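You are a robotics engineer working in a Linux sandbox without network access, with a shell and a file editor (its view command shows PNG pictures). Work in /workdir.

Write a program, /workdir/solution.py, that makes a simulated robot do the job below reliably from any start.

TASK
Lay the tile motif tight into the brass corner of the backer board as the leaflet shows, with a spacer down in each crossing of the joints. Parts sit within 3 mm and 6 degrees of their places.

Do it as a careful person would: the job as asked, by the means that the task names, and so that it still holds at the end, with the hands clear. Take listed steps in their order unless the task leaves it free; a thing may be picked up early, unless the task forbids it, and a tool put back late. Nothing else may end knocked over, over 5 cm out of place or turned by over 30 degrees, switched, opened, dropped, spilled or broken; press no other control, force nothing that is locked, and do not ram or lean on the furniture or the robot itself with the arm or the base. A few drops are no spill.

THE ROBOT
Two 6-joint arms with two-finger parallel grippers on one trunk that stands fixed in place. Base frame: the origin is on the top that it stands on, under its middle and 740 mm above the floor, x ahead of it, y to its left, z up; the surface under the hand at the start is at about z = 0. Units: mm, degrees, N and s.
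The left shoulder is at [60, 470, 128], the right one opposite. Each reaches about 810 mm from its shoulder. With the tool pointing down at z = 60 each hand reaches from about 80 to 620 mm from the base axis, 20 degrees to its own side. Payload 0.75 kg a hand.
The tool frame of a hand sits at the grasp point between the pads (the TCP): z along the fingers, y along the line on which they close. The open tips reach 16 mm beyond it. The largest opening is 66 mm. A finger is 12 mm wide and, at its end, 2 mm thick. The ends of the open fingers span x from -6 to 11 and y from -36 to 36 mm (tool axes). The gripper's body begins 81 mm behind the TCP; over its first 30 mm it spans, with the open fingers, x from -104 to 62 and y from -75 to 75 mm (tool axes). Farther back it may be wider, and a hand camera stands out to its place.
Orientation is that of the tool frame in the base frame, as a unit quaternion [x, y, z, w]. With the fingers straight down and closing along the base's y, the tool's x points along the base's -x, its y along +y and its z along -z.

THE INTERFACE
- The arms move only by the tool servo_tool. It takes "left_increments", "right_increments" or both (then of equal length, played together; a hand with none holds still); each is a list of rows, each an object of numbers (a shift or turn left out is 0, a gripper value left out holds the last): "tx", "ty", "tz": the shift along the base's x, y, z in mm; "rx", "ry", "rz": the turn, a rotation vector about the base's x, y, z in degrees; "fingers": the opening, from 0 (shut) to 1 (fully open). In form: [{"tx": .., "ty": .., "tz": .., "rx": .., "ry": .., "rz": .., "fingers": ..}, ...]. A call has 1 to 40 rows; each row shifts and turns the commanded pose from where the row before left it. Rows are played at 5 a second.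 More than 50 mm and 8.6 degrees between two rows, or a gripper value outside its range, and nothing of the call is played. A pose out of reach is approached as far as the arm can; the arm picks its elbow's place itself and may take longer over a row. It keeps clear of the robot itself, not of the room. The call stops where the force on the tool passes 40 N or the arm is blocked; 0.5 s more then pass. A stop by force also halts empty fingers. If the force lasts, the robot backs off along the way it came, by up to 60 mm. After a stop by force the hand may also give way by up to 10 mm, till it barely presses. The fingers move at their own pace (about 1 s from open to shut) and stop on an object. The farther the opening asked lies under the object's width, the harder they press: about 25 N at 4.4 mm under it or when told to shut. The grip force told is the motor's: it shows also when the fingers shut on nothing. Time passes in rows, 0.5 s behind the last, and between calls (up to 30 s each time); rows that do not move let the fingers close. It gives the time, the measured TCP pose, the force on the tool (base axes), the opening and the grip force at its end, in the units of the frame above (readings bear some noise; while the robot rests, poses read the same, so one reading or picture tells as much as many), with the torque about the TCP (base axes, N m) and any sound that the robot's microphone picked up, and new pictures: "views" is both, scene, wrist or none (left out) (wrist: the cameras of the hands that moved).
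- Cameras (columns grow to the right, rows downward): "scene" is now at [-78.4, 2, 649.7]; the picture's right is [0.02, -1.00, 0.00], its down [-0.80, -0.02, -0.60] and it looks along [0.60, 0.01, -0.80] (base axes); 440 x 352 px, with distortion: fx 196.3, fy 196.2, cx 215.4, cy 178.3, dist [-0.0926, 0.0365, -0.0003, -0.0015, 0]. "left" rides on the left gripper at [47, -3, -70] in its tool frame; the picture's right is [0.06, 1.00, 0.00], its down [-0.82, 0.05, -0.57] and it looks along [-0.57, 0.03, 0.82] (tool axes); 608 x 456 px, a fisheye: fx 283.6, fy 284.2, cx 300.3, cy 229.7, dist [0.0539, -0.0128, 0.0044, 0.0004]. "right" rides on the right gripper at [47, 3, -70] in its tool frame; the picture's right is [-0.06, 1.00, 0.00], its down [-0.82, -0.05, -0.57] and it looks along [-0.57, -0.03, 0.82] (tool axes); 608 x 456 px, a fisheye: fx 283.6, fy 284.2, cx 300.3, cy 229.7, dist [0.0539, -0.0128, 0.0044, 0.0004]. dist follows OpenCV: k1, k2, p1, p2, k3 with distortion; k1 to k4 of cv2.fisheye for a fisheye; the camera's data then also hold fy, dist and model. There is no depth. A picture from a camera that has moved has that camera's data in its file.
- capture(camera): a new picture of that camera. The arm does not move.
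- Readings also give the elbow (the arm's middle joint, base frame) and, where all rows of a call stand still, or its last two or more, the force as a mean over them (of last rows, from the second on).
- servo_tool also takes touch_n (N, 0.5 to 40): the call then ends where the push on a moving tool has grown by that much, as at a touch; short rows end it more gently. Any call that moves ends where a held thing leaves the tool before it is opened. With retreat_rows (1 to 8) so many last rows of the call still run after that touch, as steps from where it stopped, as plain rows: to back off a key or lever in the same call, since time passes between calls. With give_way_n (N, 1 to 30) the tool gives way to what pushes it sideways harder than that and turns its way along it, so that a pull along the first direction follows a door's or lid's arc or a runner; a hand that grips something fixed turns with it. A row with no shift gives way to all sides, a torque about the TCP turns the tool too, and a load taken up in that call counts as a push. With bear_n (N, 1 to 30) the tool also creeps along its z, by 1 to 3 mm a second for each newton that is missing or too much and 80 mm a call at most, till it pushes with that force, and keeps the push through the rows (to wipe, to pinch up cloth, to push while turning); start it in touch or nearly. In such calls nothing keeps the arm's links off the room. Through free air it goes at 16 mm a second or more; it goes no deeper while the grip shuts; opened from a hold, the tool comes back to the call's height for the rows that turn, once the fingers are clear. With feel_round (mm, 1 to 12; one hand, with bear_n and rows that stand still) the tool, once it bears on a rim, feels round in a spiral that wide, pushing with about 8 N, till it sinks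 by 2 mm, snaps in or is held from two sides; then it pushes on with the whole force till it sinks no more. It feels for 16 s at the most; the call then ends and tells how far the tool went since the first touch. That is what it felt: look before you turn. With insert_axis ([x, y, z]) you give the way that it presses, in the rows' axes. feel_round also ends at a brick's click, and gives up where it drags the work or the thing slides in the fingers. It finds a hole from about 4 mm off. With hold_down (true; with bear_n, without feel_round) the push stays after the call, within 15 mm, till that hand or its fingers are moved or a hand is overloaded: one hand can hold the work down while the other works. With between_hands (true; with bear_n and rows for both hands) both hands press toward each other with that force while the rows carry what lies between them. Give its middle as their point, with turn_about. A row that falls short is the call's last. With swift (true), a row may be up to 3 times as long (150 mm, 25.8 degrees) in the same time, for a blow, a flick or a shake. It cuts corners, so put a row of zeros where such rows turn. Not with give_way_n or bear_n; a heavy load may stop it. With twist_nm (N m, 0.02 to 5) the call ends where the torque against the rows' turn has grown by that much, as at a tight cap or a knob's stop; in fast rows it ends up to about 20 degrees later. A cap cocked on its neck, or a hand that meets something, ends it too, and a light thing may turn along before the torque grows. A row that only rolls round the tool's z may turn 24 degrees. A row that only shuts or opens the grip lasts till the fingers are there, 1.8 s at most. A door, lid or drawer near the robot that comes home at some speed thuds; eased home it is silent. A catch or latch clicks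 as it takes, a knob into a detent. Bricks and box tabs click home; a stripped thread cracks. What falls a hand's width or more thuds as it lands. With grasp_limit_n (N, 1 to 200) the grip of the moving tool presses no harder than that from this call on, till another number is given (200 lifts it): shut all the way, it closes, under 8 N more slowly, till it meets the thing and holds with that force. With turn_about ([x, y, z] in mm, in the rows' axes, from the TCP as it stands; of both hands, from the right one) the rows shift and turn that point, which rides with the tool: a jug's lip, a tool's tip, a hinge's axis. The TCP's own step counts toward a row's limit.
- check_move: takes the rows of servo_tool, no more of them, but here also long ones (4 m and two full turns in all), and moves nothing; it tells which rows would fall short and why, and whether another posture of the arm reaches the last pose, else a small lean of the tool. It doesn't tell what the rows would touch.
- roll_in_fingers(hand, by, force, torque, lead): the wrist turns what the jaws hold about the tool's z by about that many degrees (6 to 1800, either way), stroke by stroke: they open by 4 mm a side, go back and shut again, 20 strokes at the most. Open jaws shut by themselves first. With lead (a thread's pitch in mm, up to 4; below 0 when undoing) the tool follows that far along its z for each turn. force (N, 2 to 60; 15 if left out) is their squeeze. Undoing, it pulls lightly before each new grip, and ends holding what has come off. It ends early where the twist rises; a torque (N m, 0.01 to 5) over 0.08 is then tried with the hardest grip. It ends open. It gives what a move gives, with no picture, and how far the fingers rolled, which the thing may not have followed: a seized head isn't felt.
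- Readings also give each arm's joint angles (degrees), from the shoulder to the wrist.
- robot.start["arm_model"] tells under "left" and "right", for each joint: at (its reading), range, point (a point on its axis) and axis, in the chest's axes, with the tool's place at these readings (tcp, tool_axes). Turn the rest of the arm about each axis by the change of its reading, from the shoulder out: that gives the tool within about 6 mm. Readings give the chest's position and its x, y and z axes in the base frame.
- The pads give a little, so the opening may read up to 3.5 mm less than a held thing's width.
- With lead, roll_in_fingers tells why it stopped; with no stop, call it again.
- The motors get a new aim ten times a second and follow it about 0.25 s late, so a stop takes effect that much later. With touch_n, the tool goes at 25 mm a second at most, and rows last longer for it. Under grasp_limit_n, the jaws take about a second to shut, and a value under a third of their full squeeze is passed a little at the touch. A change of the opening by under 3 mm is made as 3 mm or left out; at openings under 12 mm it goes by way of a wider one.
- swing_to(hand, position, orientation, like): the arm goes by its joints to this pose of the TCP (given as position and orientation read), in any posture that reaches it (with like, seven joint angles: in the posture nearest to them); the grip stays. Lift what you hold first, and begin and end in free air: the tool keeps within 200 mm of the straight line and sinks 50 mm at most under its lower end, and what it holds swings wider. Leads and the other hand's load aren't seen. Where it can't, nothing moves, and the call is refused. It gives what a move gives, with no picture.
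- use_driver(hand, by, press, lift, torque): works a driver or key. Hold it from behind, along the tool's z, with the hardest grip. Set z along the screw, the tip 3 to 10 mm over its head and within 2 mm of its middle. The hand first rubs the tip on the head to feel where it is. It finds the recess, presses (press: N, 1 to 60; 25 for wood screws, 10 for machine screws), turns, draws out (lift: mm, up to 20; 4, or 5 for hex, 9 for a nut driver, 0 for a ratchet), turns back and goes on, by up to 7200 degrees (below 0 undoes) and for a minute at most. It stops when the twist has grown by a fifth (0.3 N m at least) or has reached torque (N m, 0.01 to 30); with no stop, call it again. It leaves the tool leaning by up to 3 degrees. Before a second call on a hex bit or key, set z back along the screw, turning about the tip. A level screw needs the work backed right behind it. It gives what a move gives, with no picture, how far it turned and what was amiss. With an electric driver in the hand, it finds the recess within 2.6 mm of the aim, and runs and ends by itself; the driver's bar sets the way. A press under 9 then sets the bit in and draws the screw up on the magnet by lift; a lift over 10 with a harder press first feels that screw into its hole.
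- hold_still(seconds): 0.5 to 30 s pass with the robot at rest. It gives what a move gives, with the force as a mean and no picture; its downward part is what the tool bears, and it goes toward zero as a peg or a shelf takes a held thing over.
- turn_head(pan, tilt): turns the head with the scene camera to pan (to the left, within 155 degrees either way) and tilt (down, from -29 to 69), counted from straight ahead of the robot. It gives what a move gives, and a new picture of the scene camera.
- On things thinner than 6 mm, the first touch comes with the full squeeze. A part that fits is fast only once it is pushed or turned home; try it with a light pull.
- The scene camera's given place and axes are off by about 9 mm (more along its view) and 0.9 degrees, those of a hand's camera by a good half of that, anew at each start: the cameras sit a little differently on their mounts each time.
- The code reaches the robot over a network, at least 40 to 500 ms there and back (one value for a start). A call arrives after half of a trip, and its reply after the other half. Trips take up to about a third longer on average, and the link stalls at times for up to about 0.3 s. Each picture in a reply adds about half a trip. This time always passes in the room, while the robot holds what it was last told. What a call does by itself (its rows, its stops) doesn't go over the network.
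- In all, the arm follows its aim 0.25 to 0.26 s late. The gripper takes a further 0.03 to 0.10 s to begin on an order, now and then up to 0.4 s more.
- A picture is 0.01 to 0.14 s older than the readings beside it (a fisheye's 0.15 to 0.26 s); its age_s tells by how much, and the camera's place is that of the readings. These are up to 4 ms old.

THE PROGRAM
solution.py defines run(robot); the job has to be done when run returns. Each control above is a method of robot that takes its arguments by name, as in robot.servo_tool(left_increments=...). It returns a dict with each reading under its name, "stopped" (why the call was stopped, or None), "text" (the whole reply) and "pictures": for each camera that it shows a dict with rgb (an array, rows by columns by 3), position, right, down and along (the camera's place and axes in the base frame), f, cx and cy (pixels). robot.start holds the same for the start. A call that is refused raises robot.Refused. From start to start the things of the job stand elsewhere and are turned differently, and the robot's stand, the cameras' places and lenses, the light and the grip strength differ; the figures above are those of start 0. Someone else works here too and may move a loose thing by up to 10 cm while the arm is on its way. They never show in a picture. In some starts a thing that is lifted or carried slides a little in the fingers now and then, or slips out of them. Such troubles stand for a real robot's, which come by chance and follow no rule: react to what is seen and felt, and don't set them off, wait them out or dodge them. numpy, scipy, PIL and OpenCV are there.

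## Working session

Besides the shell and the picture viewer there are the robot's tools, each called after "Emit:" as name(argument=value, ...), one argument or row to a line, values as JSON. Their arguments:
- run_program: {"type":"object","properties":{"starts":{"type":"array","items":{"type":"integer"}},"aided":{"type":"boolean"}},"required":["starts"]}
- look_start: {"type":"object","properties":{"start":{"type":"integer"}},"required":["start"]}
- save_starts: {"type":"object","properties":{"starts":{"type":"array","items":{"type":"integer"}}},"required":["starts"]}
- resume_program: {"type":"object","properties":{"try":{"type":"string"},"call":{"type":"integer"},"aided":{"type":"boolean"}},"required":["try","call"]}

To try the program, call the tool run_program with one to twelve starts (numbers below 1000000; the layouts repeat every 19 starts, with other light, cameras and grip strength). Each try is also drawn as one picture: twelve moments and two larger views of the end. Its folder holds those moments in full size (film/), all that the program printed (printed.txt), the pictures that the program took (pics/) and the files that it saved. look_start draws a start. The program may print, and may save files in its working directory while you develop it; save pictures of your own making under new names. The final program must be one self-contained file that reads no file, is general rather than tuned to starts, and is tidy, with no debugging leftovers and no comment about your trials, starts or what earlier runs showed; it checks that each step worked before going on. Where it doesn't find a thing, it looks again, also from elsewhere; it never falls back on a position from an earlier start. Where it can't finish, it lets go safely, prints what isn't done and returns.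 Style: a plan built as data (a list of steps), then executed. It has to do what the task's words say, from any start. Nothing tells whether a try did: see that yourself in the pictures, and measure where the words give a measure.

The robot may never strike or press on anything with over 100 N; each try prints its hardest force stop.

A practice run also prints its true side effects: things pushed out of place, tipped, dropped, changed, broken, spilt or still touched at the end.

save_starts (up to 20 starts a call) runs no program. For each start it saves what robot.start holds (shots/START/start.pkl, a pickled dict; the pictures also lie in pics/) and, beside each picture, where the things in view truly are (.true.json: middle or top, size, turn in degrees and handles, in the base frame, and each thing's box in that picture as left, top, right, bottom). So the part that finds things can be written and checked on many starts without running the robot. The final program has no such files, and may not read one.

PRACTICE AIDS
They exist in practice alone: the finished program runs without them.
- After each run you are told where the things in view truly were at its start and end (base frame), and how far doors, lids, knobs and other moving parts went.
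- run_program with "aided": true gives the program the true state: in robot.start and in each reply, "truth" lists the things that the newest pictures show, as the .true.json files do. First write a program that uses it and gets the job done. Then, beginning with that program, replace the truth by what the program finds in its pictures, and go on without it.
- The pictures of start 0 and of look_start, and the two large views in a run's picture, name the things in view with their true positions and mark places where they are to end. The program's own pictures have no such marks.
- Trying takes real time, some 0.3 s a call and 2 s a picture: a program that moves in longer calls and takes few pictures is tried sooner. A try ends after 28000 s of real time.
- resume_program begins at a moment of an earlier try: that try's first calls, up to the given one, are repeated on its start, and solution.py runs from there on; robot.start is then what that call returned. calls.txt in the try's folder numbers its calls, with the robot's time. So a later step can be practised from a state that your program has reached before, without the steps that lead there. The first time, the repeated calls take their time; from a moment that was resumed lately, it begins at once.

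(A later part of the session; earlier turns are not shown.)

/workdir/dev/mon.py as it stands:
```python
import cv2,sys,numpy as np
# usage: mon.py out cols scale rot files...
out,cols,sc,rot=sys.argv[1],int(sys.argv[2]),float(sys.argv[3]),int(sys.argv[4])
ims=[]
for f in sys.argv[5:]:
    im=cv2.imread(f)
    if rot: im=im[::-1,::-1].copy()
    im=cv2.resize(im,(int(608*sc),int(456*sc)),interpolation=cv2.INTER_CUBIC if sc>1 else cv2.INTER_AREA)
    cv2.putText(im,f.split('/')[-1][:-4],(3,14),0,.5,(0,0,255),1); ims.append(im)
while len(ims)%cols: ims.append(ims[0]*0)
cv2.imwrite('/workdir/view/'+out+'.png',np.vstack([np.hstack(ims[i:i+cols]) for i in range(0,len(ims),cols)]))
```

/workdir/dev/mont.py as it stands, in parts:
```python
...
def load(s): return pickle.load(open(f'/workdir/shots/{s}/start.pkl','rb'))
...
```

View /workdir/view/b.png

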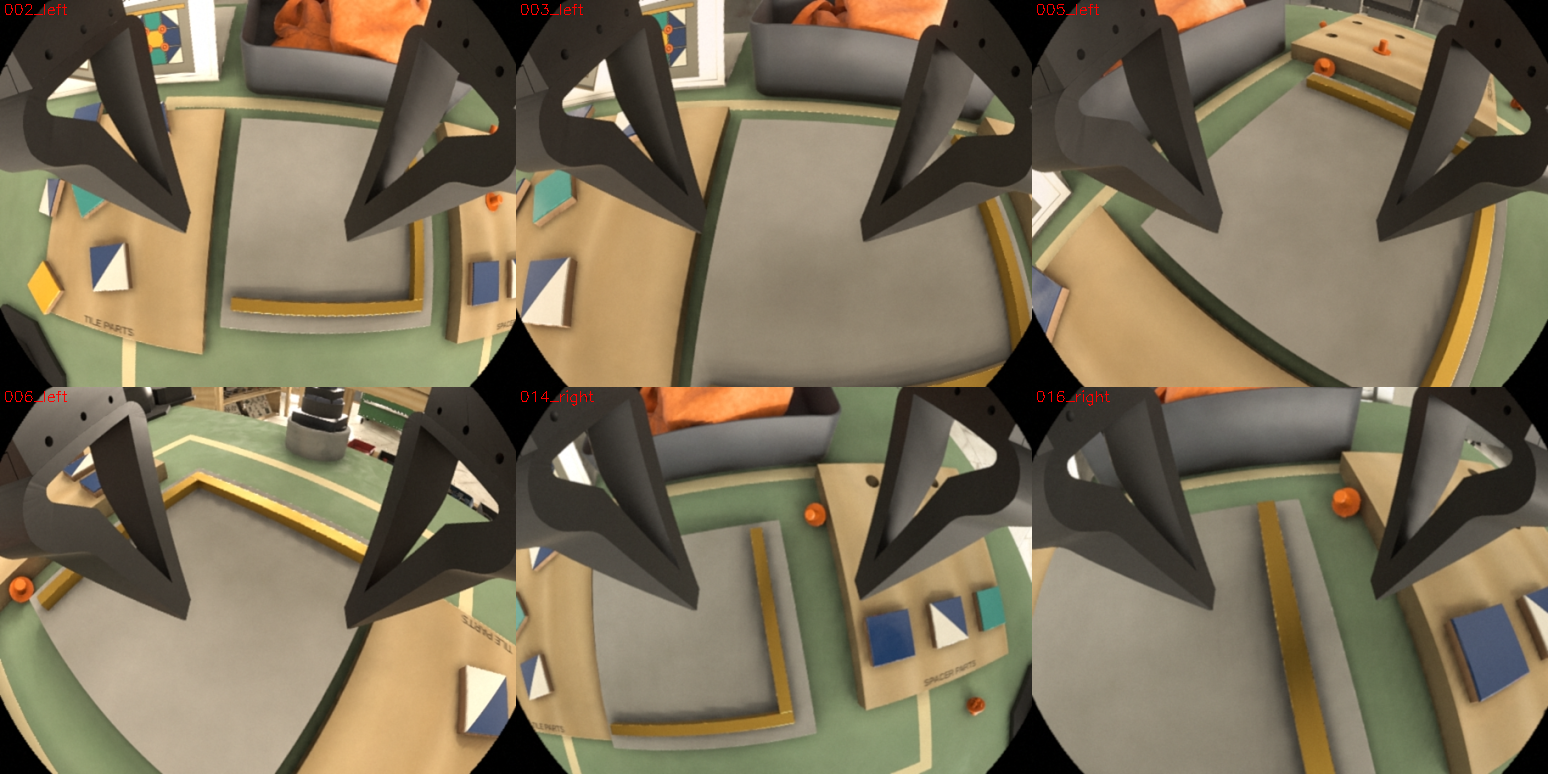

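```bash
cd /workdir; cat > dev/v0.py <<'E'
import numpy as np, cv2, pickle, json
from scipy.spatial.transform import Rotation as Rot
from scipy.optimize import least_squares
np.set_printoptions(precision=2,suppress=True,linewidth=200)
def T_(R=None,t=(0,0,0)):
    T=np.eye(4)
    if R is not None:T[:3,:3]=R
    T[:3,3]=t;return T
def Rz(a): return Rot.from_euler('z',a,degrees=True).as_matrix()
def tw(v): return T_(Rot.from_rotvec(v[3:6],degrees=True).as_matrix(),v[:3])
def untw(T): return np.r_[T[:3,3],Rot.from_matrix(T[:3,:3]).as_rotvec(degrees=True)]
def ap(T,P): return np.asarray(P,float)@T[:3,:3].T+T[:3,3]
inv=np.linalg.inv
class Cam:
    def __init__(s,p):
        s.rgb=p['rgb'];s.f=np.array([p['f'],p['fy']]);s.c=np.array([p['cx'],p['cy']]);s.k=np.array(p['dist']);s.fish=p['model']=='fisheye'
        s.T=T_(Rot.from_matrix(np.array([p['right'],p['down'],p['along']]).T).as_matrix(),p['position'])
    def pc(s,P):
        P=np.asarray(P,float);r=np.hypot(P[...,0],P[...,1])+1e-12;k=s.k
        if s.fish:
            th=np.arctan2(r,P[...,2]);t2=th*th
            return P[...,:2]*(th*(1+t2*(k[0]+t2*(k[1]+t2*(k[2]+t2*k[3]))))/r)[...,None]*s.f+s.c
        x=P[...,0]/P[...,2];y=P[...,1]/P[...,2];r2=x*x+y*y;g=1+r2*(k[0]+r2*(k[1]+r2*k[4]))
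        return np.stack([x*g+2*k[2]*x*y+k[3]*(r2+2*x*x),y*g+k[2]*(r2+2*y*y)+2*k[3]*x*y],-1)*s.f+s.c
    def proj(s,P,T=None): return s.pc(ap(inv(s.T if T is None else T),P))
    def rays(s,uv):
        d=(np.asarray(uv,float)-s.c)/s.f;rd=np.linalg.norm(d,axis=-1)+1e-12;th=rd.copy();k=s.k
        for i in range(10):
            t2=th*th;th=rd/(1+t2*(k[0]+t2*(k[1]+t2*(k[2]+t2*k[3]))))
        return np.concatenate([d*(np.sin(th)/rd)[...,None],np.cos(th)[...,None]],-1)
    def ortho(s,F,x0,x1,y0,y1,res=1.,T=None):
        X,Y=np.meshgrid(np.arange(x0,x1,res),np.arange(y1,y0,-res))
        uv=s.proj(ap(F,np.stack([X,Y,0*X],-1)),T).astype('float32')
        return cv2.remap(s.rgb,uv[...,0],uv[...,1],cv2.INTER_CUBIC)
def show(name,im): cv2.imwrite('/workdir/view/'+name+'.png',np.ascontiguousarray(im[...,::-1]))
E
cat > dev/an2.py <<'E'
import sys;sys.path.insert(0,'dev')
from v0 import *
p=json.load(open('runs/003_start0/pics/007_left.json'));p['rgb']=cv2.imread('runs/003_start0/pics/007_left.png')[...,::-1]
c=Cam(p)
# corners of the drawn board in montage px
m=np.array([[1087,1384],[1293,1387],[1290,1599],[1079,1593]],float)
uv=np.array([607,455])-((m-[790,1184]+.5)/1.3-.5)
r=c.rays(uv);H=cv2.getPerspectiveTransform(np.float32([[0,0],[220,0],[220,220],[0,220]]),np.float32(r[:,:2]/r[:,2:]))
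X,Y=np.meshgrid(np.arange(-10,230,.25),np.arange(-10,230,.25))
q=c.pc(np.stack([X,Y,X*0+1],-1)@H.T).astype('float32')
im=cv2.remap(c.rgb,q[...,0],q[...,1],cv2.INTER_CUBIC)
for k in range(0,221,10):
    x=int((k+10)*4);cv2.line(im,(x,0),(x,14 if k%50 else 30),(255,0,0),1);cv2.line(im,(0,x),(14 if k%50 else 30,x),(255,0,0),1)
show('a',im)
g=im.astype(float)
for nm,prof in(('row',g[int(115*4):int(125*4)].mean(0)),('col',g[:,int(105*4):int(115*4)].mean(1))):
    v=prof.sum(1); print(nm,[(i/4-10,int(v[i])) for i in range(3,len(v)-3) if v[i]==v[i-3:i+4].min() and min(v[max(0,i-8):i].max(),v[i:i+8].max())-v[i]>12])
E
python3 dev/an2.py
```

```text
row [(19.0, 243), (33.0, 139), (80.25, 162), (85.25, 220), (134.0, 202), (139.25, 157), (186.25, 143), (217.5, 299)]
col [(21.75, 258), (34.0, 173), (82.25, 185), (85.25, 205), (135.25, 205), (138.25, 180), (186.75, 179), (217.25, 301)]
```

View /workdir/view/a.png

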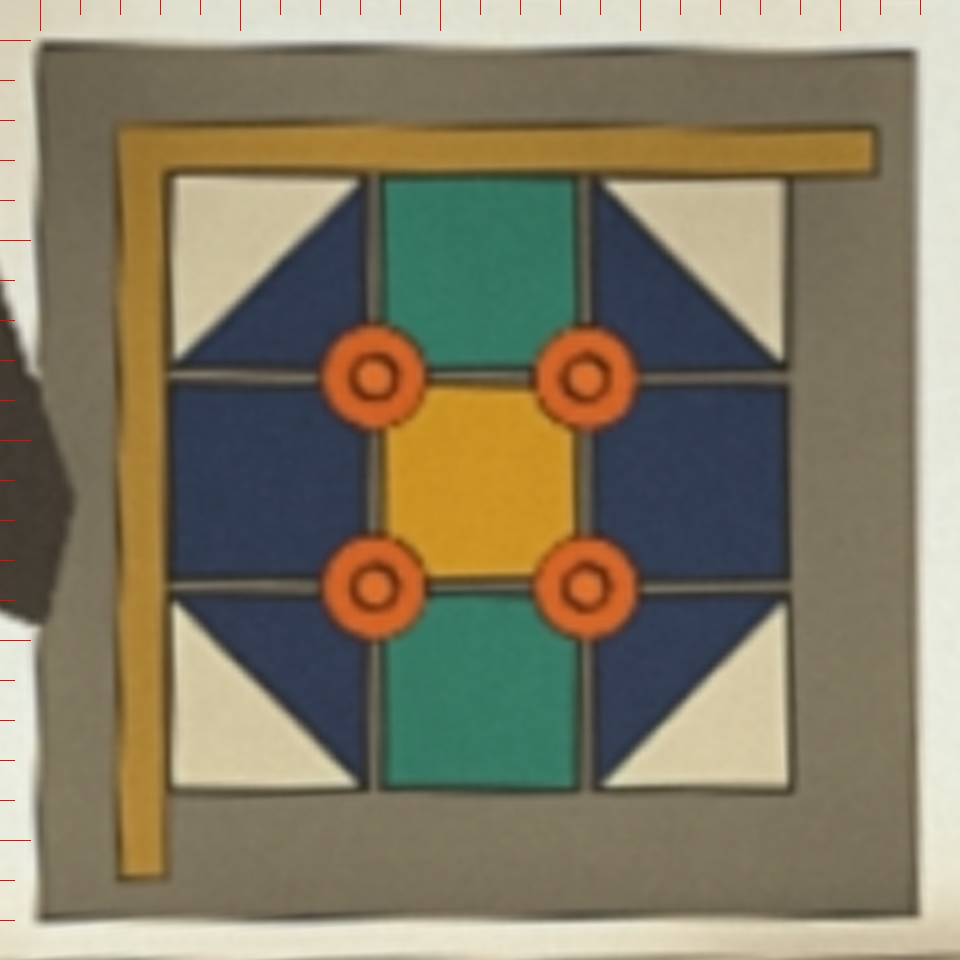

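```bash
cd /workdir; cat > dev/crop.py <<'E'
import cv2,sys,numpy as np
# crop.py out cols size zoom file:x:y ...   (x,y in the 180-degree-turned picture)
out,cols,sz,z=sys.argv[1],int(sys.argv[2]),int(sys.argv[3]),int(sys.argv[4])
ims=[]
for a in sys.argv[5:]:
    f,x,y=a.split(':');im=cv2.imread(f)[::-1,::-1].copy()
    cr=cv2.getRectSubPix(im,(sz,sz),(int(x)+.5*(1-sz%2),int(y)+.5*(1-sz%2)))
    ims.append(cv2.resize(cr,None,fx=z,fy=z,interpolation=cv2.INTER_CUBIC))
while len(ims)%cols: ims.append(ims[0]*0)
cv2.imwrite('/workdir/view/'+out+'.png',np.vstack([np.hstack(ims[i:i+cols]) for i in range(0,len(ims),cols)]))
E
python3 dev/crop.py a 4 130 3 runs/003_start0/pics/007_left.png:150:400 runs/003_start0/pics/007_left.png:410:400 runs/003_start0/pics/008_left.png:250:185 runs/003_start0/pics/011_right.png:70:280 runs/005_start8/pics/016_right.png:530:310 runs/005_start8/pics/006_left.png:240:130 runs/003_start0/pics/012_right.png:300:290 runs/003_start0/pics/011_right.png:305:305
cat > dev/an3.py <<'E'
import sys;sys.path.insert(0,'dev')
from v0 import *
for s in range(19):
    d=pickle.load(open(f'shots/{s}/start.pkl','rb'))
    o=f'{s:2d} '
    for cn in('scene','left','right'):
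        c=Cam(d['pictures'][cn])
        tr=json.load(open(f'shots/{s}/pics/000_{cn}.true.json'))['things']
        hsv=cv2.cvtColor(c.rgb,cv2.COLOR_RGB2HSV_FULL)
        o+=f'| {cn[0]} f{c.f[0]:.0f} '
        if cn=='scene': o+=str(c.T[:3,3].round().astype(int))
        g=(hsv[...,0]>45)&(hsv[...,0]<105)&(hsv[...,1]>40)
        o+=' green '+str(np.median(c.rgb[g],0).astype(int))
        g=(hsv[...,0]>145)&(hsv[...,0]<175)&(hsv[...,1]>90)&(hsv[...,2]>45)
        if g.sum()>30:o+=' blue '+str(np.median(c.rgb[g],0).astype(int))
    print(o)
E
python3 dev/an3.py
```

```text
 0 | s f196 [-78   2 650] green [166 184 138] blue [ 90 107 145]| l f284  green [128 143 104] blue [ 75  94 130]| r f284  green [122 133  97] blue [ 61  73 100]
 1 | s f237 [-77  -4 651] green [111 135 105] blue [ 51  69 103]| l f284  green [84 98 75] blue [ 54  70 100]| r f284  green [ 84 104  79] blue [42 58 83]
 2 | s f179 [-79  -7 650] green [70 78 57] blue [35 43 59]| l f284  green [75 85 63] blue [46 57 78]| r f284  green [110 121  90] blue [59 71 96]
 3 | s f249 [-88   6 640] green [123 136 103] blue [55 68 98]| l f284  green [134 146 107] blue [ 70  84 115]| r f284  green [102 117  88]
 4 | s f202 [-76   4 653] green [106 127 100] blue [ 56  71 102]| l f284  green [135 148 110] blue [ 65  79 112]| r f284  green [81 94 73] blue [44 57 83]
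 5 | s f216 [-80  -8 648] green [115 128  96] blue [55 68 97]| l f284  green [82 94 73] blue [47 60 87]| r f284  green [117 134 107] blue [ 61  78 115]
 6 | s f178 [-79 -12 650] green [ 90 101  76] blue [39 50 74]| l f284  green [135 148 110] blue [ 74  90 127]| r f284  green [100 110  83]
 7 | s f238 [-83  -4 645] green [120 135 102] blue [ 61  74 102]| l f284  green [ 97 110  86] blue [ 58  72 101]| r f284  green [108 122  94] blue [ 62  75 106]
 8 | s f249 [-87  10 641] green [112 127  94] blue [58 71 96]| l f284  green [140 152 109] blue [ 75  90 121]| r f284  green [109 122  89] blue [ 64  77 101]
 9 | s f180 [-90  11 639] green [116 128  93] blue [55 68 93]| l f284  green [112 124  91] blue [ 66  82 114]| r f284  green [ 88 104  78] blue [43 57 81]
10 | s f217 [-82  -7 646] green [111 132 101] blue [49 64 94]| l f284  green [120 137 106] blue [ 61  79 115]| r f284  green [106 128 100] blue [ 54  74 108]
11 | s f201 [-90   0 638] green [ 86 105  84] blue [43 56 84]| l f284  green [105 126 100] blue [ 59  80 119]| r f284  green [ 84 104  82] blue [48 66 97]
12 | s f203 [-86   4 641] green [125 148 116] blue [ 57  76 111]| l f284  green [133 146 110] blue [ 64  81 117]| r f284  green [122 151 120] blue [ 56  79 120]
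13 | s f218 [-72   7 657] green [111 133 101] blue [47 64 94]| l f284  green [123 147 113] blue [ 59  81 118]| r f284  green [ 98 120  93] blue [47 65 96]
14 | s f186 [-79   3 649] green [129 149 118] blue [ 65  81 116]| l f284  green [ 97 114  87] blue [ 56  76 112]| r f284  green [117 133  99] blue [43 64 99]
15 | s f225 [-78   0 650] green [100 114  80] blue [48 61 81]| l f284  green [109 120  83] blue [56 68 89]| r f284  green [106 127  92] blue [ 53  74 103]
16 | s f192 [-92  -8 636] green [126 150 115] blue [ 61  79 114]| l f284  green [160 177 134] blue [ 77  98 138]| r f284  green [134 159 122] blue [ 68  90 129]
17 | s f192 [-89   0 639] green [ 89 105  84] blue [51 63 90]| l f284  green [83 99 81] blue [48 60 89]| r f284  green [ 99 122 100] blue [ 57  78 117]
18 | s f205 [-79   6 646] green [ 85 100  73] blue [42 55 75]| l f284  green [ 95 112  84] blue [51 68 95]| r f284  green [81 95 70] blue [46 59 81]
```

View /workdir/view/a.png

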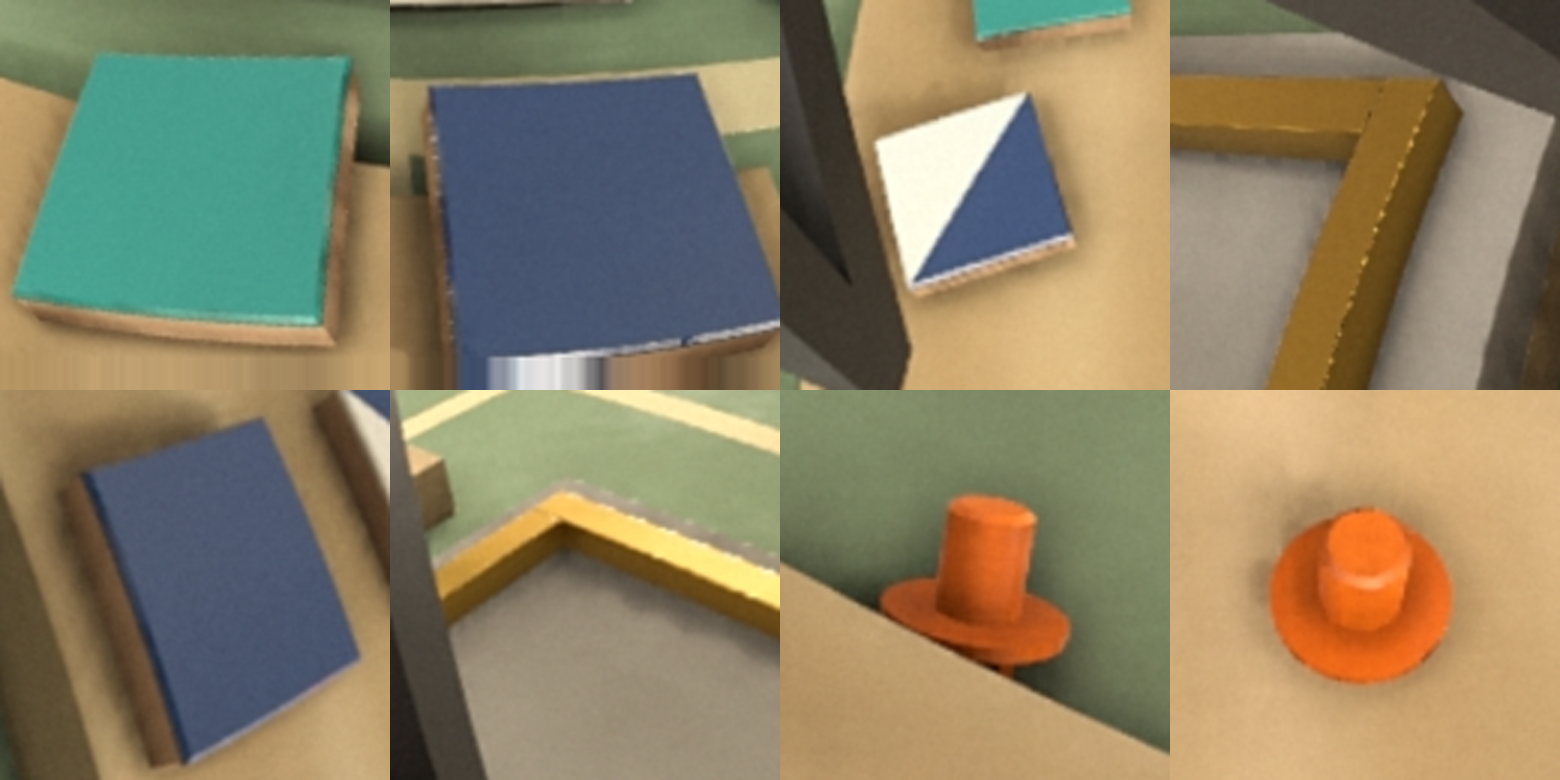

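```bash
cd /workdir
cat > dev/lib1.py <<'E'
import numpy as np, cv2, pickle, json
from scipy.spatial.transform import Rotation as Rot
LOG=[]
IDX=[0,1,3,4,5,6]
def Rz(a):
    c,s=np.cos(np.radians(a)),np.sin(np.radians(a));return np.array([[c,-s,0],[s,c,0],[0,0,1.]])
def Ry(a):
    c,s=np.cos(np.radians(a)),np.sin(np.radians(a));return np.array([[c,0,s],[0,1.,0],[-s,0,c]])
def down(yaw=0,pitch=0): return Rz(yaw)@Ry(180-pitch)
class Kin:
    def __init__(s,start,side):
        m=start['arm_model'][side];P=np.array(m['point']);s.s=1 if side=='right' else -1
        s.S=P[1]+[0,0,128.];u=P[3]-P[1]
        s.L=[np.linalg.norm(u),np.linalg.norm(P[5]-P[3]),np.linalg.norm(m['tcp']-P[5])]
        s.off=11.31
        s.rng=np.array(m['range'])[IDX]
    def frames(s,q):
        A=Rz(s.s*q[0]);E=s.S+A@Ry(q[1]+s.off)[:,2]*s.L[0];B=A@Ry(q[1]+q[2]);W=E+B[:,2]*s.L[1]
        C=B@Rz(s.s*q[3]);D=C@Ry(q[4]);R=D@Rz(s.s*q[5])
        return W+R[:,2]*s.L[2],R,np.array([s.s*A[:,2],A[:,1],A[:,1],s.s*B[:,2],C[:,1],s.s*R[:,2]]),np.array([s.S,s.S,E,W,W,W])
    def fk(s,q): return s.frames(q)[:2]
    def jac(s,q):
        p,R,ax,o=s.frames(q);return np.hstack([np.cross(ax,p-o)*np.pi/180,ax]).T
    def ik(s,p,R):
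        w=p-R[:,2]*s.L[2]-s.S;az=np.degrees(np.arctan2(w[1],w[0]));d=np.linalg.norm(w);a,b=s.L[:2]
        if d>=a+b: return None
        q1=np.degrees(np.arctan2(np.hypot(*w[:2]),w[2])-np.arccos((a*a+d*d-b*b)/(2*a*d)))-s.off
        q2=180-np.degrees(np.arccos((a*a+b*b-d*d)/(2*a*b)))+s.off
        M=(Rz(az)@Ry(q1+q2)).T@R
        return np.array([s.s*az,q1,q2,s.s*np.degrees(np.arctan2(M[1,2],M[0,2])),np.degrees(np.arccos(M[2,2])),s.s*np.degrees(np.arctan2(M[2,1],-M[2,0]))])
class Arm:
    def __init__(s,robot,side):
        s.r=robot;s.side=side;s.last=robot.start;s.k=Kin(robot.start,side);s.q=s.k.ik(*s.meas())
    def meas(s):
        return np.array(s.last[s.side+'_position'],float),Rot.from_quat(s.last[s.side+'_orientation']).as_matrix()
    def goq(s,q,f=None,step=40,astep=8,rest=1,views=None,tag='',**kw):
        n=1
        while True:
            P=[s.k.fk(s.q+(q-s.q)*i/n) for i in range(n+1)]
            D=[np.r_[b[0]-a[0],Rot.from_matrix(b[1]@a[1].T).as_rotvec(degrees=True)] for a,b in zip(P,P[1:])]
            if max(np.linalg.norm(d[:3]) for d in D)<=step and max(np.linalg.norm(d[3:]) for d in D)<=astep: break
            n+=1
        rows=[dict(zip(('tx','ty','tz','rx','ry','rz'),map(float,d))) for d in D]+[dict(tx=0) for i in range(rest)]
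        if f is not None: rows[0]['fingers']=f
        if views: kw['views']=views
        s.last=s.r.servo_tool(**{s.side+'_increments':rows},**kw)
        s.q=np.array(q,float)
        LOG.append(dict(side=s.side,q=s.q,r=s.last,tag=tag,n=n))
        if s.last['stopped'] or 'out of reach' in s.last['text']: print('STOP',tag,s.last['stopped'],[l for l in s.last['text'].split('\n') if 'reach' in l])
        return s.last
    def go(s,p,R,**kw):
        q=s.k.ik(np.array(p,float),R)
        if q is None or q[2]<25 or (q<s.k.rng[:,0]+3).any() or (q>s.k.rng[:,1]-3).any(): print('skip',p);return
        return s.goq(q,**kw)
def save(robot):
    pickle.dump(dict(start=robot.start,log=LOG),open('log.pkl','wb'))
E
cat dev/lib1.py > solution.py; cat >> solution.py <<'E'
def run(robot):
    L=Arm(robot,'left');Rr=Arm(robot,'right')
    B=[t for t in robot.start['truth'] if t['name']=='backer board'][0]['centre']
    mode={(340,-15):'body',(354,-21):'hyst',(306,43):'fric',(348,-20):'fric'}.get((int(B[0]),int(B[1])),'cal')
    b=np.array([B[0],B[1],0.]); sw=dict(swift=True,astep=16,rest=2)
    Rr.go([250,-330,230],down(0,0))
    if mode=='body':
        Rr.go([300,-110,170],down(0,0))
        L.go([300,70,190],down(-90,55),views='both',tag='body',**sw)
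        for y,f in((90,1),(-90,0),(-45,1),(180,0.3)):
            Rr.go([300,-110,170],down(y,0),f=f,**sw); Rr.goq(Rr.q,rest=2)
            L.goq(L.q,views='wrist',tag='body',rest=0)
        Rr.go([300,-110,170],down(0,0),f=1,**sw)
        L.go([300,150,120],down(-90,55))
        Rr.go([300,-5,120],down(90,60),**sw)
        L.go([300,50,125],down(-90,55),views='both',tag='body')
        Rr.go([300,-5,120],down(90,60)@Rz(90),**sw)
        L.goq(L.q,views='wrist',tag='body',rest=0)
    if mode=='cal':
      for A,sg in((L,1),(Rr,-1)):
        for p,y,pt in [([-20,40,170],0,-20),([-20,40,90],60,0),([-20,40,90],0,0),([-20,40,90],-90,0),([-20,40,90],-170,0),([0,20,80],-45,30),([-20,50,90],-90,30),([-40,130,90],-45,-15),([0,250,140],0,-15),([-80,300,90],-45,0),([100,250,90],-120,0)]:
            A.go(b+np.array(p)*[1,sg,1],down(y*sg,pt),views='wrist',tag='cal',**sw)
        A.go([250,sg*330,230],down(0,0),**sw)
    if mode=='hyst':
        A=L;A.go(b+[-10,60,110],down(0,-10));A.go(b+[-10,60,90],down(0,-10),views='wrist',tag='cal');q0=A.q.copy()
        for j,a in enumerate([1.2,2.5,2,3,3,3]):
            for k in (1,0,-1,0):
                q=q0.copy();q[j]+=k*a
                A.goq(q,views='wrist',tag='hyst',rest=1)
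    if mode=='fric':
      for A,sg in((L,1),(Rr,-1)):
        for p,y,pt in [([340,0,110],0,0),([330,120,110],-90,0),([420,280,110],0,0),([220,330,110],0,0),([350,0,100],-50,30)]:
            if A.go(np.array(p)*[1,sg,1],down(y*sg,pt),**sw) is None: continue
            q0=A.q.copy();d=np.array([1.2,-2.2,1.8,1.5,1.5,1.5])
            for k in (1,1.3,0,-1,-1.3):
                A.goq(q0+k*d,tag='fric',step=8,rest=2 if k else 0)
        A.go([250,sg*330,230],down(0,0),**sw)
    save(robot)
E
python3 - <<'E'
import sys;sys.path.insert(0,'/workdir/dev')
from lib1 import *
for s in (0,5,9):
  d=pickle.load(open(f'/workdir/shots/{s}/start.pkl','rb'))
  for side in('left','right'):
    k=Kin(d,side);m=d['arm_model'][side];q=np.array(m['at'])[IDX];p,R=k.fk(q)
    print(np.round(k.L,1),(p-[0,0,128]-m['tcp']).round(2),abs(R-np.array(m['tool_axes']).T).max().round(4),(k.ik(p,R)-q).round(4),(p-d[side+'_position']).round(1))
E
```

```text
[305.9 300.  199.7] [ 0.1  -0.27 -0.31] 0.0008 [ 0. -0.  0.  0. -0.  0.] [ 0.3  0.  -0.2]
[305.9 300.  199.8] [ 0.3   0.25 -0.15] 0.0009 [ 0.  0. -0.  0.  0. -0.] [ 0.3  0.2 -0.2]
[305.9 299.9 199.7] [ 0.11 -0.21 -0.28] 0.0008 [ 0. -0. -0. -0.  0.  0.] [ 0.  -0.  -0.3]
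[305.9 300.  199.8] [ 0.22  0.36 -0.14] 0.0008 [ 0.  0. -0. -0.  0.  0.] [ 0.3  0.5 -0.1]
[305.8 300.1 199.7] [ 0.12 -0.32 -0.31] 0.0009 [ 0.  0. -0. -0.  0.  0.] [ 0.1 -0.2 -0.2]
[305.9 300.  199.7] [ 0.15  0.28 -0.02] 0.0008 [-0. -0. -0.  0.  0. -0.] [ 0.2  0.2 -0. ]
```

Emit:
run_program(
  starts=[2,1,3,16,6,11,12],
  aided=true,
)

```text
start 2: the program ran to its end; ended at 40 s after 21 calls; force stops 0; side effects: none; picture: runs/006_start2/film.png
truly, at the start (base frame, mm): backer board middle [340.0, -15.0, 18.0], turned -90.0 degrees; corner tile middle [440.0, 200.0, 17.0], turned -90.0 degrees; plain tile middle [457.0, 275.0, 17.0], turned 123.0 degrees; corner tile middle [262.0, 371.0, 14.0], turned -43.0 degrees; plain tile middle [319.0, 168.0, 17.0], turned -132.0 degrees; plain tile middle [248.0, 268.0, 17.0], turned 150.0 degrees; plain tile middle [218.0, -266.0, 29.0], turned -72.0 degrees; corner tile middle [220.0, 143.0, 17.0], turned -51.0 degrees; plain tile middle [266.0, -418.0, 29.0], turned -72.0 degrees; corner tile middle [242.0, -342.0, 29.0], turned 18.0 degrees; tile spacer middle [324.0, -263.0, 29.0], turned -72.0 degrees; tile spacer middle [355.0, -359.0, 29.0], turned -72.0 degrees; tile spacer middle [401.0, -239.0, 29.0], turned -72.0 degrees; tile spacer middle [472.0, -424.0, 13.0], turned -50.0 degrees; spacer parts board middle [309.0, -321.0, 12.0], turned -72.0 degrees; tile parts board middle [350.0, 245.0, 6.0], turned -90.0 degrees
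truly, at the end (base frame, mm): backer board middle [340.0, -15.0, 18.0], turned -90.0 degrees; corner tile middle [440.0, 200.0, 17.0], turned -90.0 degrees; plain tile middle [457.0, 275.0, 17.0], turned 123.0 degrees; corner tile middle [262.0, 371.0, 14.0], turned -43.0 degrees; plain tile middle [319.0, 168.0, 17.0], turned -132.0 degrees; plain tile middle [248.0, 268.0, 17.0], turned 150.0 degrees; plain tile middle [218.0, -266.0, 29.0], turned -72.0 degrees; corner tile middle [220.0, 143.0, 17.0], turned -51.0 degrees; plain tile middle [266.0, -418.0, 29.0], turned -72.0 degrees; corner tile middle [242.0, -342.0, 29.0], turned 18.0 degrees; tile spacer middle [324.0, -263.0, 29.0], turned -72.0 degrees; tile spacer middle [355.0, -359.0, 29.0], turned -72.0 degrees; tile spacer middle [401.0, -239.0, 29.0], turned -72.0 degrees; tile parts board middle [350.0, 245.0, 6.0], turned -90.0 degrees; spacer parts board middle [309.0, -321.0, 12.0], turned -72.0 degrees; orange t-shirt middle [624.0, -41.0, 50.0], its own corners (two of the hem, then the upper outer ends) [[723.0, -84.0, 6.0], [690.0, -66.0, 5.0], [720.0, -1.0, 35.0], [720.0, -16.0, 8.0]], the middle of its top edge [565.0, -20.0, 82.0], 13% lying open

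start 1: the program ran to its end; ended at 29 s after 27 calls; force stops 0; side effects: none; picture: runs/006_start1/film.png
truly, at the start (base frame, mm): backer board middle [354.0, -21.0, 18.0], turned -89.0 degrees; corner tile middle [248.0, 354.0, 17.0], turned -2.0 degrees; plain tile middle [395.0, 371.0, 14.0], turned -109.0 degrees; corner tile middle [265.0, 279.0, 17.0], turned 65.0 degrees; plain tile middle [344.0, 157.0, 17.0], turned 137.0 degrees; plain tile middle [437.0, 146.0, 17.0], turned 60.0 degrees; plain tile middle [265.0, -196.0, 29.0], turned -96.0 degrees; corner tile middle [204.0, 198.0, 16.0], turned -107.0 degrees; plain tile middle [248.0, -355.0, 29.0], turned -96.0 degrees; corner tile middle [257.0, -276.0, 29.0], turned -6.0 degrees; tile spacer middle [364.0, -237.0, 29.0], turned -96.0 degrees; tile spacer middle [353.0, -336.0, 29.0], turned -96.0 degrees; tile spacer middle [443.0, -246.0, 29.0], turned -96.0 degrees; tile spacer middle [482.0, -305.0, 13.0], turned 19.0 degrees; spacer parts board middle [326.0, -283.0, 12.0], turned -96.0 degrees; tile parts board middle [348.0, 243.0, 6.0], turned -88.0 degrees
truly, at the end (base frame, mm): backer board middle [354.0, -21.0, 18.0], turned -89.0 degrees; corner tile middle [248.0, 354.0, 17.0], turned -2.0 degrees; plain tile middle [395.0, 371.0, 14.0], turned -109.0 degrees; corner tile middle [265.0, 279.0, 17.0], turned 65.0 degrees; plain tile middle [344.0, 157.0, 17.0], turned 137.0 degrees; plain tile middle [437.0, 146.0, 17.0], turned 60.0 degrees; plain tile middle [265.0, -196.0, 29.0], turned -96.0 degrees; corner tile middle [204.0, 198.0, 16.0], turned -107.0 degrees; plain tile middle [248.0, -355.0, 29.0], turned -96.0 degrees; corner tile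 middle [257.0, -276.0, 29.0], turned -6.0 degrees; tile spacer middle [364.0, -237.0, 29.0], turned -96.0 degrees; tile spacer middle [353.0, -336.0, 29.0], turned -96.0 degrees; tile spacer middle [443.0, -246.0, 29.0], turned -96.0 degrees; tile spacer middle [482.0, -305.0, 13.0], turned 19.0 degrees; tile parts board middle [348.0, 243.0, 6.0], turned -88.0 degrees; spacer parts board middle [326.0, -283.0, 12.0], turned -96.0 degrees

start 3: the program ran to its end; ended at 109 s after 63 calls; force stops 0; side effects: none; picture: runs/006_start3/film.png
truly, at the start (base frame, mm): backer board middle [306.0, 43.0, 18.0], turned -95.0 degrees; corner tile middle [384.0, 272.0, 17.0], turned 21.0 degrees; plain tile middle [389.0, 420.0, 14.0], turned 177.0 degrees; corner tile middle [295.0, 385.0, 17.0], turned 101.0 degrees; plain tile middle [228.0, 233.0, 17.0], turned -102.0 degrees; plain tile middle [153.0, 268.0, 15.0], turned -170.0 degrees; plain tile middle [217.0, -146.0, 29.0], turned -88.0 degrees; corner tile middle [375.0, 347.0, 17.0], turned 2.0 degrees; plain tile middle [222.0, -305.0, 29.0], turned -88.0 degrees; corner tile middle [219.0, -226.0, 29.0], turned 2.0 degrees; tile spacer middle [320.0, -172.0, 29.0], turned -88.0 degrees; tile spacer middle [323.0, -272.0, 29.0], turned -88.0 degrees; tile spacer middle [400.0, -170.0, 29.0], turned -88.0 degrees; tile spacer middle [403.0, -270.0, 29.0], turned -88.0 degrees; spacer parts board middle [289.0, -223.0, 12.0], turned -88.0 degrees; tile parts board middle [300.0, 295.0, 6.0], turned -90.0 degrees
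truly, at the end (base frame, mm): backer board middle [306.0, 43.0, 18.0], turned -95.0 degrees; corner tile middle [384.0, 272.0, 17.0], turned 21.0 degrees; plain tile middle [389.0, 420.0, 14.0], turned 177.0 degrees; corner tile middle [295.0, 385.0, 17.0], turned 101.0 degrees; plain tile middle [228.0, 233.0, 17.0], turned -102.0 degrees; plain tile middle [153.0, 268.0, 15.0], turned -170.0 degrees; plain tile middle [217.0, -146.0, 29.0], turned -88.0 degrees; corner tile middle [375.0, 347.0, 17.0], turned 2.0 degrees; plain tile middle [222.0, -305.0, 29.0], turned -88.0 degrees; corner tile middle [219.0, -226.0, 29.0], turned 2.0 degrees; tile spacer middle [320.0, -172.0, 29.0], turned -88.0 degrees; tile spacer middle [323.0, -272.0, 29.0], turned -88.0 degrees; tile spacer middle [400.0, -170.0, 29.0], turned -88.0 degrees; tile spacer middle [403.0, -270.0, 29.0], turned -88.0 degrees; tile parts board middle [300.0, 295.0, 6.0], turned -90.0 degrees; spacer parts board middle [289.0, -223.0, 12.0], turned -88.0 degrees

start 16: the program ran to its end; ended at 118 s after 63 calls; force stops 0; side effects: none; picture: runs/006_start16/film.png
truly, at the start (base frame, mm): backer board middle [348.0, -20.0, 18.0], turned -93.0 degrees; corner tile middle [409.0, 157.0, 17.0], turned 67.0 degrees; plain tile middle [375.0, 363.0, 17.0], turned 81.0 degrees; corner tile middle [447.0, 321.0, 17.0], turned -134.0 degrees; plain tile middle [336.0, 207.0, 17.0], turned -94.0 degrees; plain tile middle [249.0, 348.0, 17.0], turned 8.0 degrees; plain tile middle [260.0, -210.0, 29.0], turned -95.0 degrees; corner tile middle [240.0, 191.0, 17.0], turned -138.0 degrees; plain tile middle [246.0, -370.0, 29.0], turned -95.0 degrees; corner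 tile middle [253.0, -290.0, 29.0], turned -5.0 degrees; tile spacer middle [359.0, -249.0, 29.0], turned -95.0 degrees; tile spacer middle [350.0, -349.0, 29.0], turned -95.0 degrees; tile spacer middle [439.0, -257.0, 29.0], turned -95.0 degrees; tile spacer middle [430.0, -356.0, 29.0], turned -95.0 degrees; spacer parts board middle [323.0, -296.0, 12.0], turned -95.0 degrees; tile parts board middle [334.0, 252.0, 6.0], turned -94.0 degrees
truly, at the end (base frame, mm): backer board middle [297.0, 14.0, 18.0], turned -89.0 degrees; corner tile middle [409.0, 157.0, 17.0], turned 67.0 degrees; plain tile middle [375.0, 363.0, 17.0], turned 81.0 degrees; corner tile middle [447.0, 321.0, 17.0], turned -134.0 degrees; plain tile middle [336.0, 207.0, 17.0], turned -94.0 degrees; plain tile middle [249.0, 348.0, 17.0], turned 8.0 degrees; plain tile middle [260.0, -210.0, 29.0], turned -95.0 degrees; corner tile middle [240.0, 191.0, 17.0], turned -138.0 degrees; plain tile middle [246.0, -370.0, 29.0], turned -95.0 degrees; corner tile middle [253.0, -290.0, 29.0], turned -5.0 degrees; tile spacer middle [359.0, -249.0, 29.0], turned -95.0 degrees; tile spacer middle [350.0, -349.0, 29.0], turned -95.0 degrees; tile spacer middle [439.0, -257.0, 29.0], turned -95.0 degrees; tile spacer middle [430.0, -356.0, 29.0], turned -95.0 degrees; spacer parts board middle [323.0, -296.0, 12.0], turned -95.0 degrees; tile parts board middle [334.0, 252.0, 6.0], turned -94.0 degrees

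start 6: the program ran to its end; ended at 54 s after 25 calls; force stops 0; side effects: none; picture: runs/006_start6/film.png
truly, at the start (base frame, mm): backer board middle [278.0, 23.0, 18.0], turned -179.0 degrees; corner tile middle [390.0, 215.0, 17.0], turned 170.0 degrees; plain tile middle [378.0, 366.0, 17.0], turned 25.0 degrees; corner tile middle [305.0, 340.0, 17.0], turned -90.0 degrees; plain tile middle [314.0, 261.0, 17.0], turned 149.0 degrees; plain tile middle [249.0, 175.0, 15.0], turned -89.0 degrees; plain tile middle [211.0, -146.0, 29.0], turned -88.0 degrees; corner tile middle [157.0, 265.0, 16.0], turned -131.0 degrees; plain tile middle [215.0, -306.0, 29.0], turned -88.0 degrees; corner tile middle [213.0, -226.0, 29.0], turned 2.0 degrees; tile spacer middle [314.0, -173.0, 29.0], turned -88.0 degrees; tile spacer middle [369.0, -392.0, 10.0], turned -171.0 degrees; tile spacer middle [394.0, -171.0, 29.0], turned -88.0 degrees; tile spacer middle [440.0, -231.0, 13.0], turned 130.0 degrees; spacer parts board middle [283.0, -224.0, 12.0], turned -88.0 degrees; tile parts board middle [300.0, 295.0, 6.0], turned -90.0 degrees
truly, at the end (base frame, mm): backer board middle [278.0, 23.0, 18.0], turned -179.0 degrees; corner tile middle [390.0, 215.0, 17.0], turned 170.0 degrees; plain tile middle [378.0, 366.0, 17.0], turned 25.0 degrees; corner tile middle [305.0, 340.0, 17.0], turned -90.0 degrees; plain tile middle [314.0, 261.0, 17.0], turned 149.0 degrees; plain tile middle [249.0, 175.0, 15.0], turned -89.0 degrees; plain tile middle [211.0, -146.0, 29.0], turned -88.0 degrees; corner tile middle [157.0, 265.0, 16.0], turned -131.0 degrees; plain tile middle [215.0, -306.0, 29.0], turned -88.0 degrees; corner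 tile middle [213.0, -226.0, 29.0], turned 2.0 degrees; tile spacer middle [314.0, -173.0, 29.0], turned -88.0 degrees; tile spacer middle [369.0, -392.0, 10.0], turned -171.0 degrees; tile spacer middle [394.0, -171.0, 29.0], turned -88.0 degrees; tile spacer middle [440.0, -231.0, 13.0], turned 130.0 degrees; tile parts board middle [300.0, 295.0, 6.0], turned -90.0 degrees; spacer parts board middle [283.0, -224.0, 12.0], turned -88.0 degrees

start 11: the program ran to its end; ended at 61 s after 25 calls; force stops 0; side effects: none; picture: runs/006_start11/film.png
truly, at the start (base frame, mm): backer board middle [314.0, 18.0, 18.0], turned -89.0 degrees; corner tile middle [221.0, 352.0, 17.0], turned 83.0 degrees; plain tile middle [386.0, 209.0, 17.0], turned -55.0 degrees; corner tile middle [342.0, 415.0, 16.0], turned 53.0 degrees; plain tile middle [305.0, 250.0, 17.0], turned -90.0 degrees; plain tile middle [150.0, 332.0, 14.0], turned -96.0 degrees; plain tile middle [230.0, -145.0, 29.0], turned -90.0 degrees; corner tile middle [234.0, 203.0, 17.0], turned -115.0 degrees; plain tile middle [230.0, -305.0, 29.0], turned -90.0 degrees; corner tile middle [230.0, -225.0, 29.0], turned 0.0 degrees; tile spacer middle [332.0, -175.0, 29.0], turned -90.0 degrees; tile spacer middle [332.0, -275.0, 29.0], turned -90.0 degrees; tile spacer middle [412.0, -175.0, 29.0], turned -90.0 degrees; tile spacer middle [358.0, -392.0, 10.0], turned -176.0 degrees; spacer parts board middle [300.0, -225.0, 12.0], turned -90.0 degrees; tile parts board middle [300.0, 295.0, 6.0], turned -90.0 degrees
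truly, at the end (base frame, mm): backer board middle [314.0, 18.0, 18.0], turned -89.0 degrees; corner tile middle [221.0, 352.0, 17.0], turned 83.0 degrees; plain tile middle [386.0, 209.0, 17.0], turned -55.0 degrees; corner tile middle [342.0, 415.0, 16.0], turned 53.0 degrees; plain tile middle [305.0, 250.0, 17.0], turned -90.0 degrees; plain tile middle [150.0, 332.0, 14.0], turned -96.0 degrees; plain tile middle [230.0, -145.0, 29.0], turned -90.0 degrees; corner tile middle [234.0, 203.0, 17.0], turned -115.0 degrees; plain tile middle [230.0, -305.0, 29.0], turned -90.0 degrees; corner tile middle [230.0, -225.0, 29.0], turned 0.0 degrees; tile spacer middle [332.0, -175.0, 29.0], turned -90.0 degrees; tile spacer middle [332.0, -275.0, 29.0], turned -90.0 degrees; tile spacer middle [412.0, -175.0, 29.0], turned -90.0 degrees; tile spacer middle [358.0, -392.0, 10.0], turned -176.0 degrees; tile parts board middle [300.0, 295.0, 6.0], turned -90.0 degrees; spacer parts board middle [300.0, -225.0, 12.0], turned -90.0 degrees

start 12: the program ran to its end; ended at 54 s after 25 calls; force stops 0; side effects: none; picture: runs/006_start12/film.png
truly, at the start (base frame, mm): backer board middle [298.0, 19.0, 18.0], turned -89.0 degrees; corner tile middle [349.0, 339.0, 17.0], turned -4.0 degrees; plain tile middle [431.0, 358.0, 17.0], turned 152.0 degrees; corner tile middle [242.0, 195.0, 17.0], turned 73.0 degrees; plain tile middle [322.0, 258.0, 17.0], turned -87.0 degrees; plain tile middle [234.0, 295.0, 17.0], turned 154.0 degrees; plain tile middle [280.0, -145.0, 29.0], turned -90.0 degrees; corner tile middle [280.0, 422.0, 15.0], turned -167.0 degrees; plain tile middle [280.0, -305.0, 29.0], turned -90.0 degrees; corner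 tile middle [280.0, -225.0, 29.0], turned 0.0 degrees; tile spacer middle [382.0, -175.0, 29.0], turned -90.0 degrees; tile spacer middle [169.0, -158.0, 10.0], turned -42.0 degrees; tile spacer middle [531.0, -245.0, 13.0], turned -140.0 degrees; tile spacer middle [462.0, -275.0, 29.0], turned -90.0 degrees; spacer parts board middle [350.0, -225.0, 12.0], turned -90.0 degrees; orange t-shirt middle [624.0, 9.0, 50.0], its own corners (two of the hem, then the upper outer ends) [[723.0, -34.0, 6.0], [690.0, -16.0, 5.0], [720.0, 49.0, 35.0], [720.0, 34.0, 8.0]], the middle of its top edge [565.0, 30.0, 82.0], 13% lying open
truly, at the end (base frame, mm): backer board middle [298.0, 19.0, 18.0], turned -89.0 degrees; corner tile middle [349.0, 339.0, 17.0], turned -4.0 degrees; plain tile middle [431.0, 358.0, 17.0], turned 152.0 degrees; corner tile middle [242.0, 195.0, 17.0], turned 73.0 degrees; plain tile middle [322.0, 258.0, 17.0], turned -87.0 degrees; plain tile middle [234.0, 295.0, 17.0], turned 154.0 degrees; plain tile middle [280.0, -145.0, 29.0], turned -90.0 degrees; corner tile middle [280.0, 422.0, 15.0], turned -167.0 degrees; plain tile middle [280.0, -305.0, 29.0], turned -90.0 degrees; corner tile middle [280.0, -225.0, 29.0], turned 0.0 degrees; tile spacer middle [382.0, -175.0, 29.0], turned -90.0 degrees; tile spacer middle [169.0, -158.0, 10.0], turned -42.0 degrees; tile spacer middle [531.0, -245.0, 13.0], turned -140.0 degrees; tile spacer middle [462.0, -275.0, 29.0], turned -90.0 degrees; tile parts board middle [314.0, 302.0, 6.0], turned -87.0 degrees; spacer parts board middle [350.0, -225.0, 12.0], turned -90.0 degrees
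```

```bash
cd /workdir; P=runs/006_start2/pics; ls $P/*.png | xargs -n1 basename | tr '\n' ' '; python3 dev/mon.py b 3 1 1 $(ls $P/*_left.png | sed -n '2p;3p;4p;5p;7p;8p')
```

```text
000_left.png 000_right.png 000_scene.png 003_left.png 003_scene.png 006_left.png 010_left.png 014_left.png 018_left.png 023_left.png 023_scene.png 025_left.png 
```

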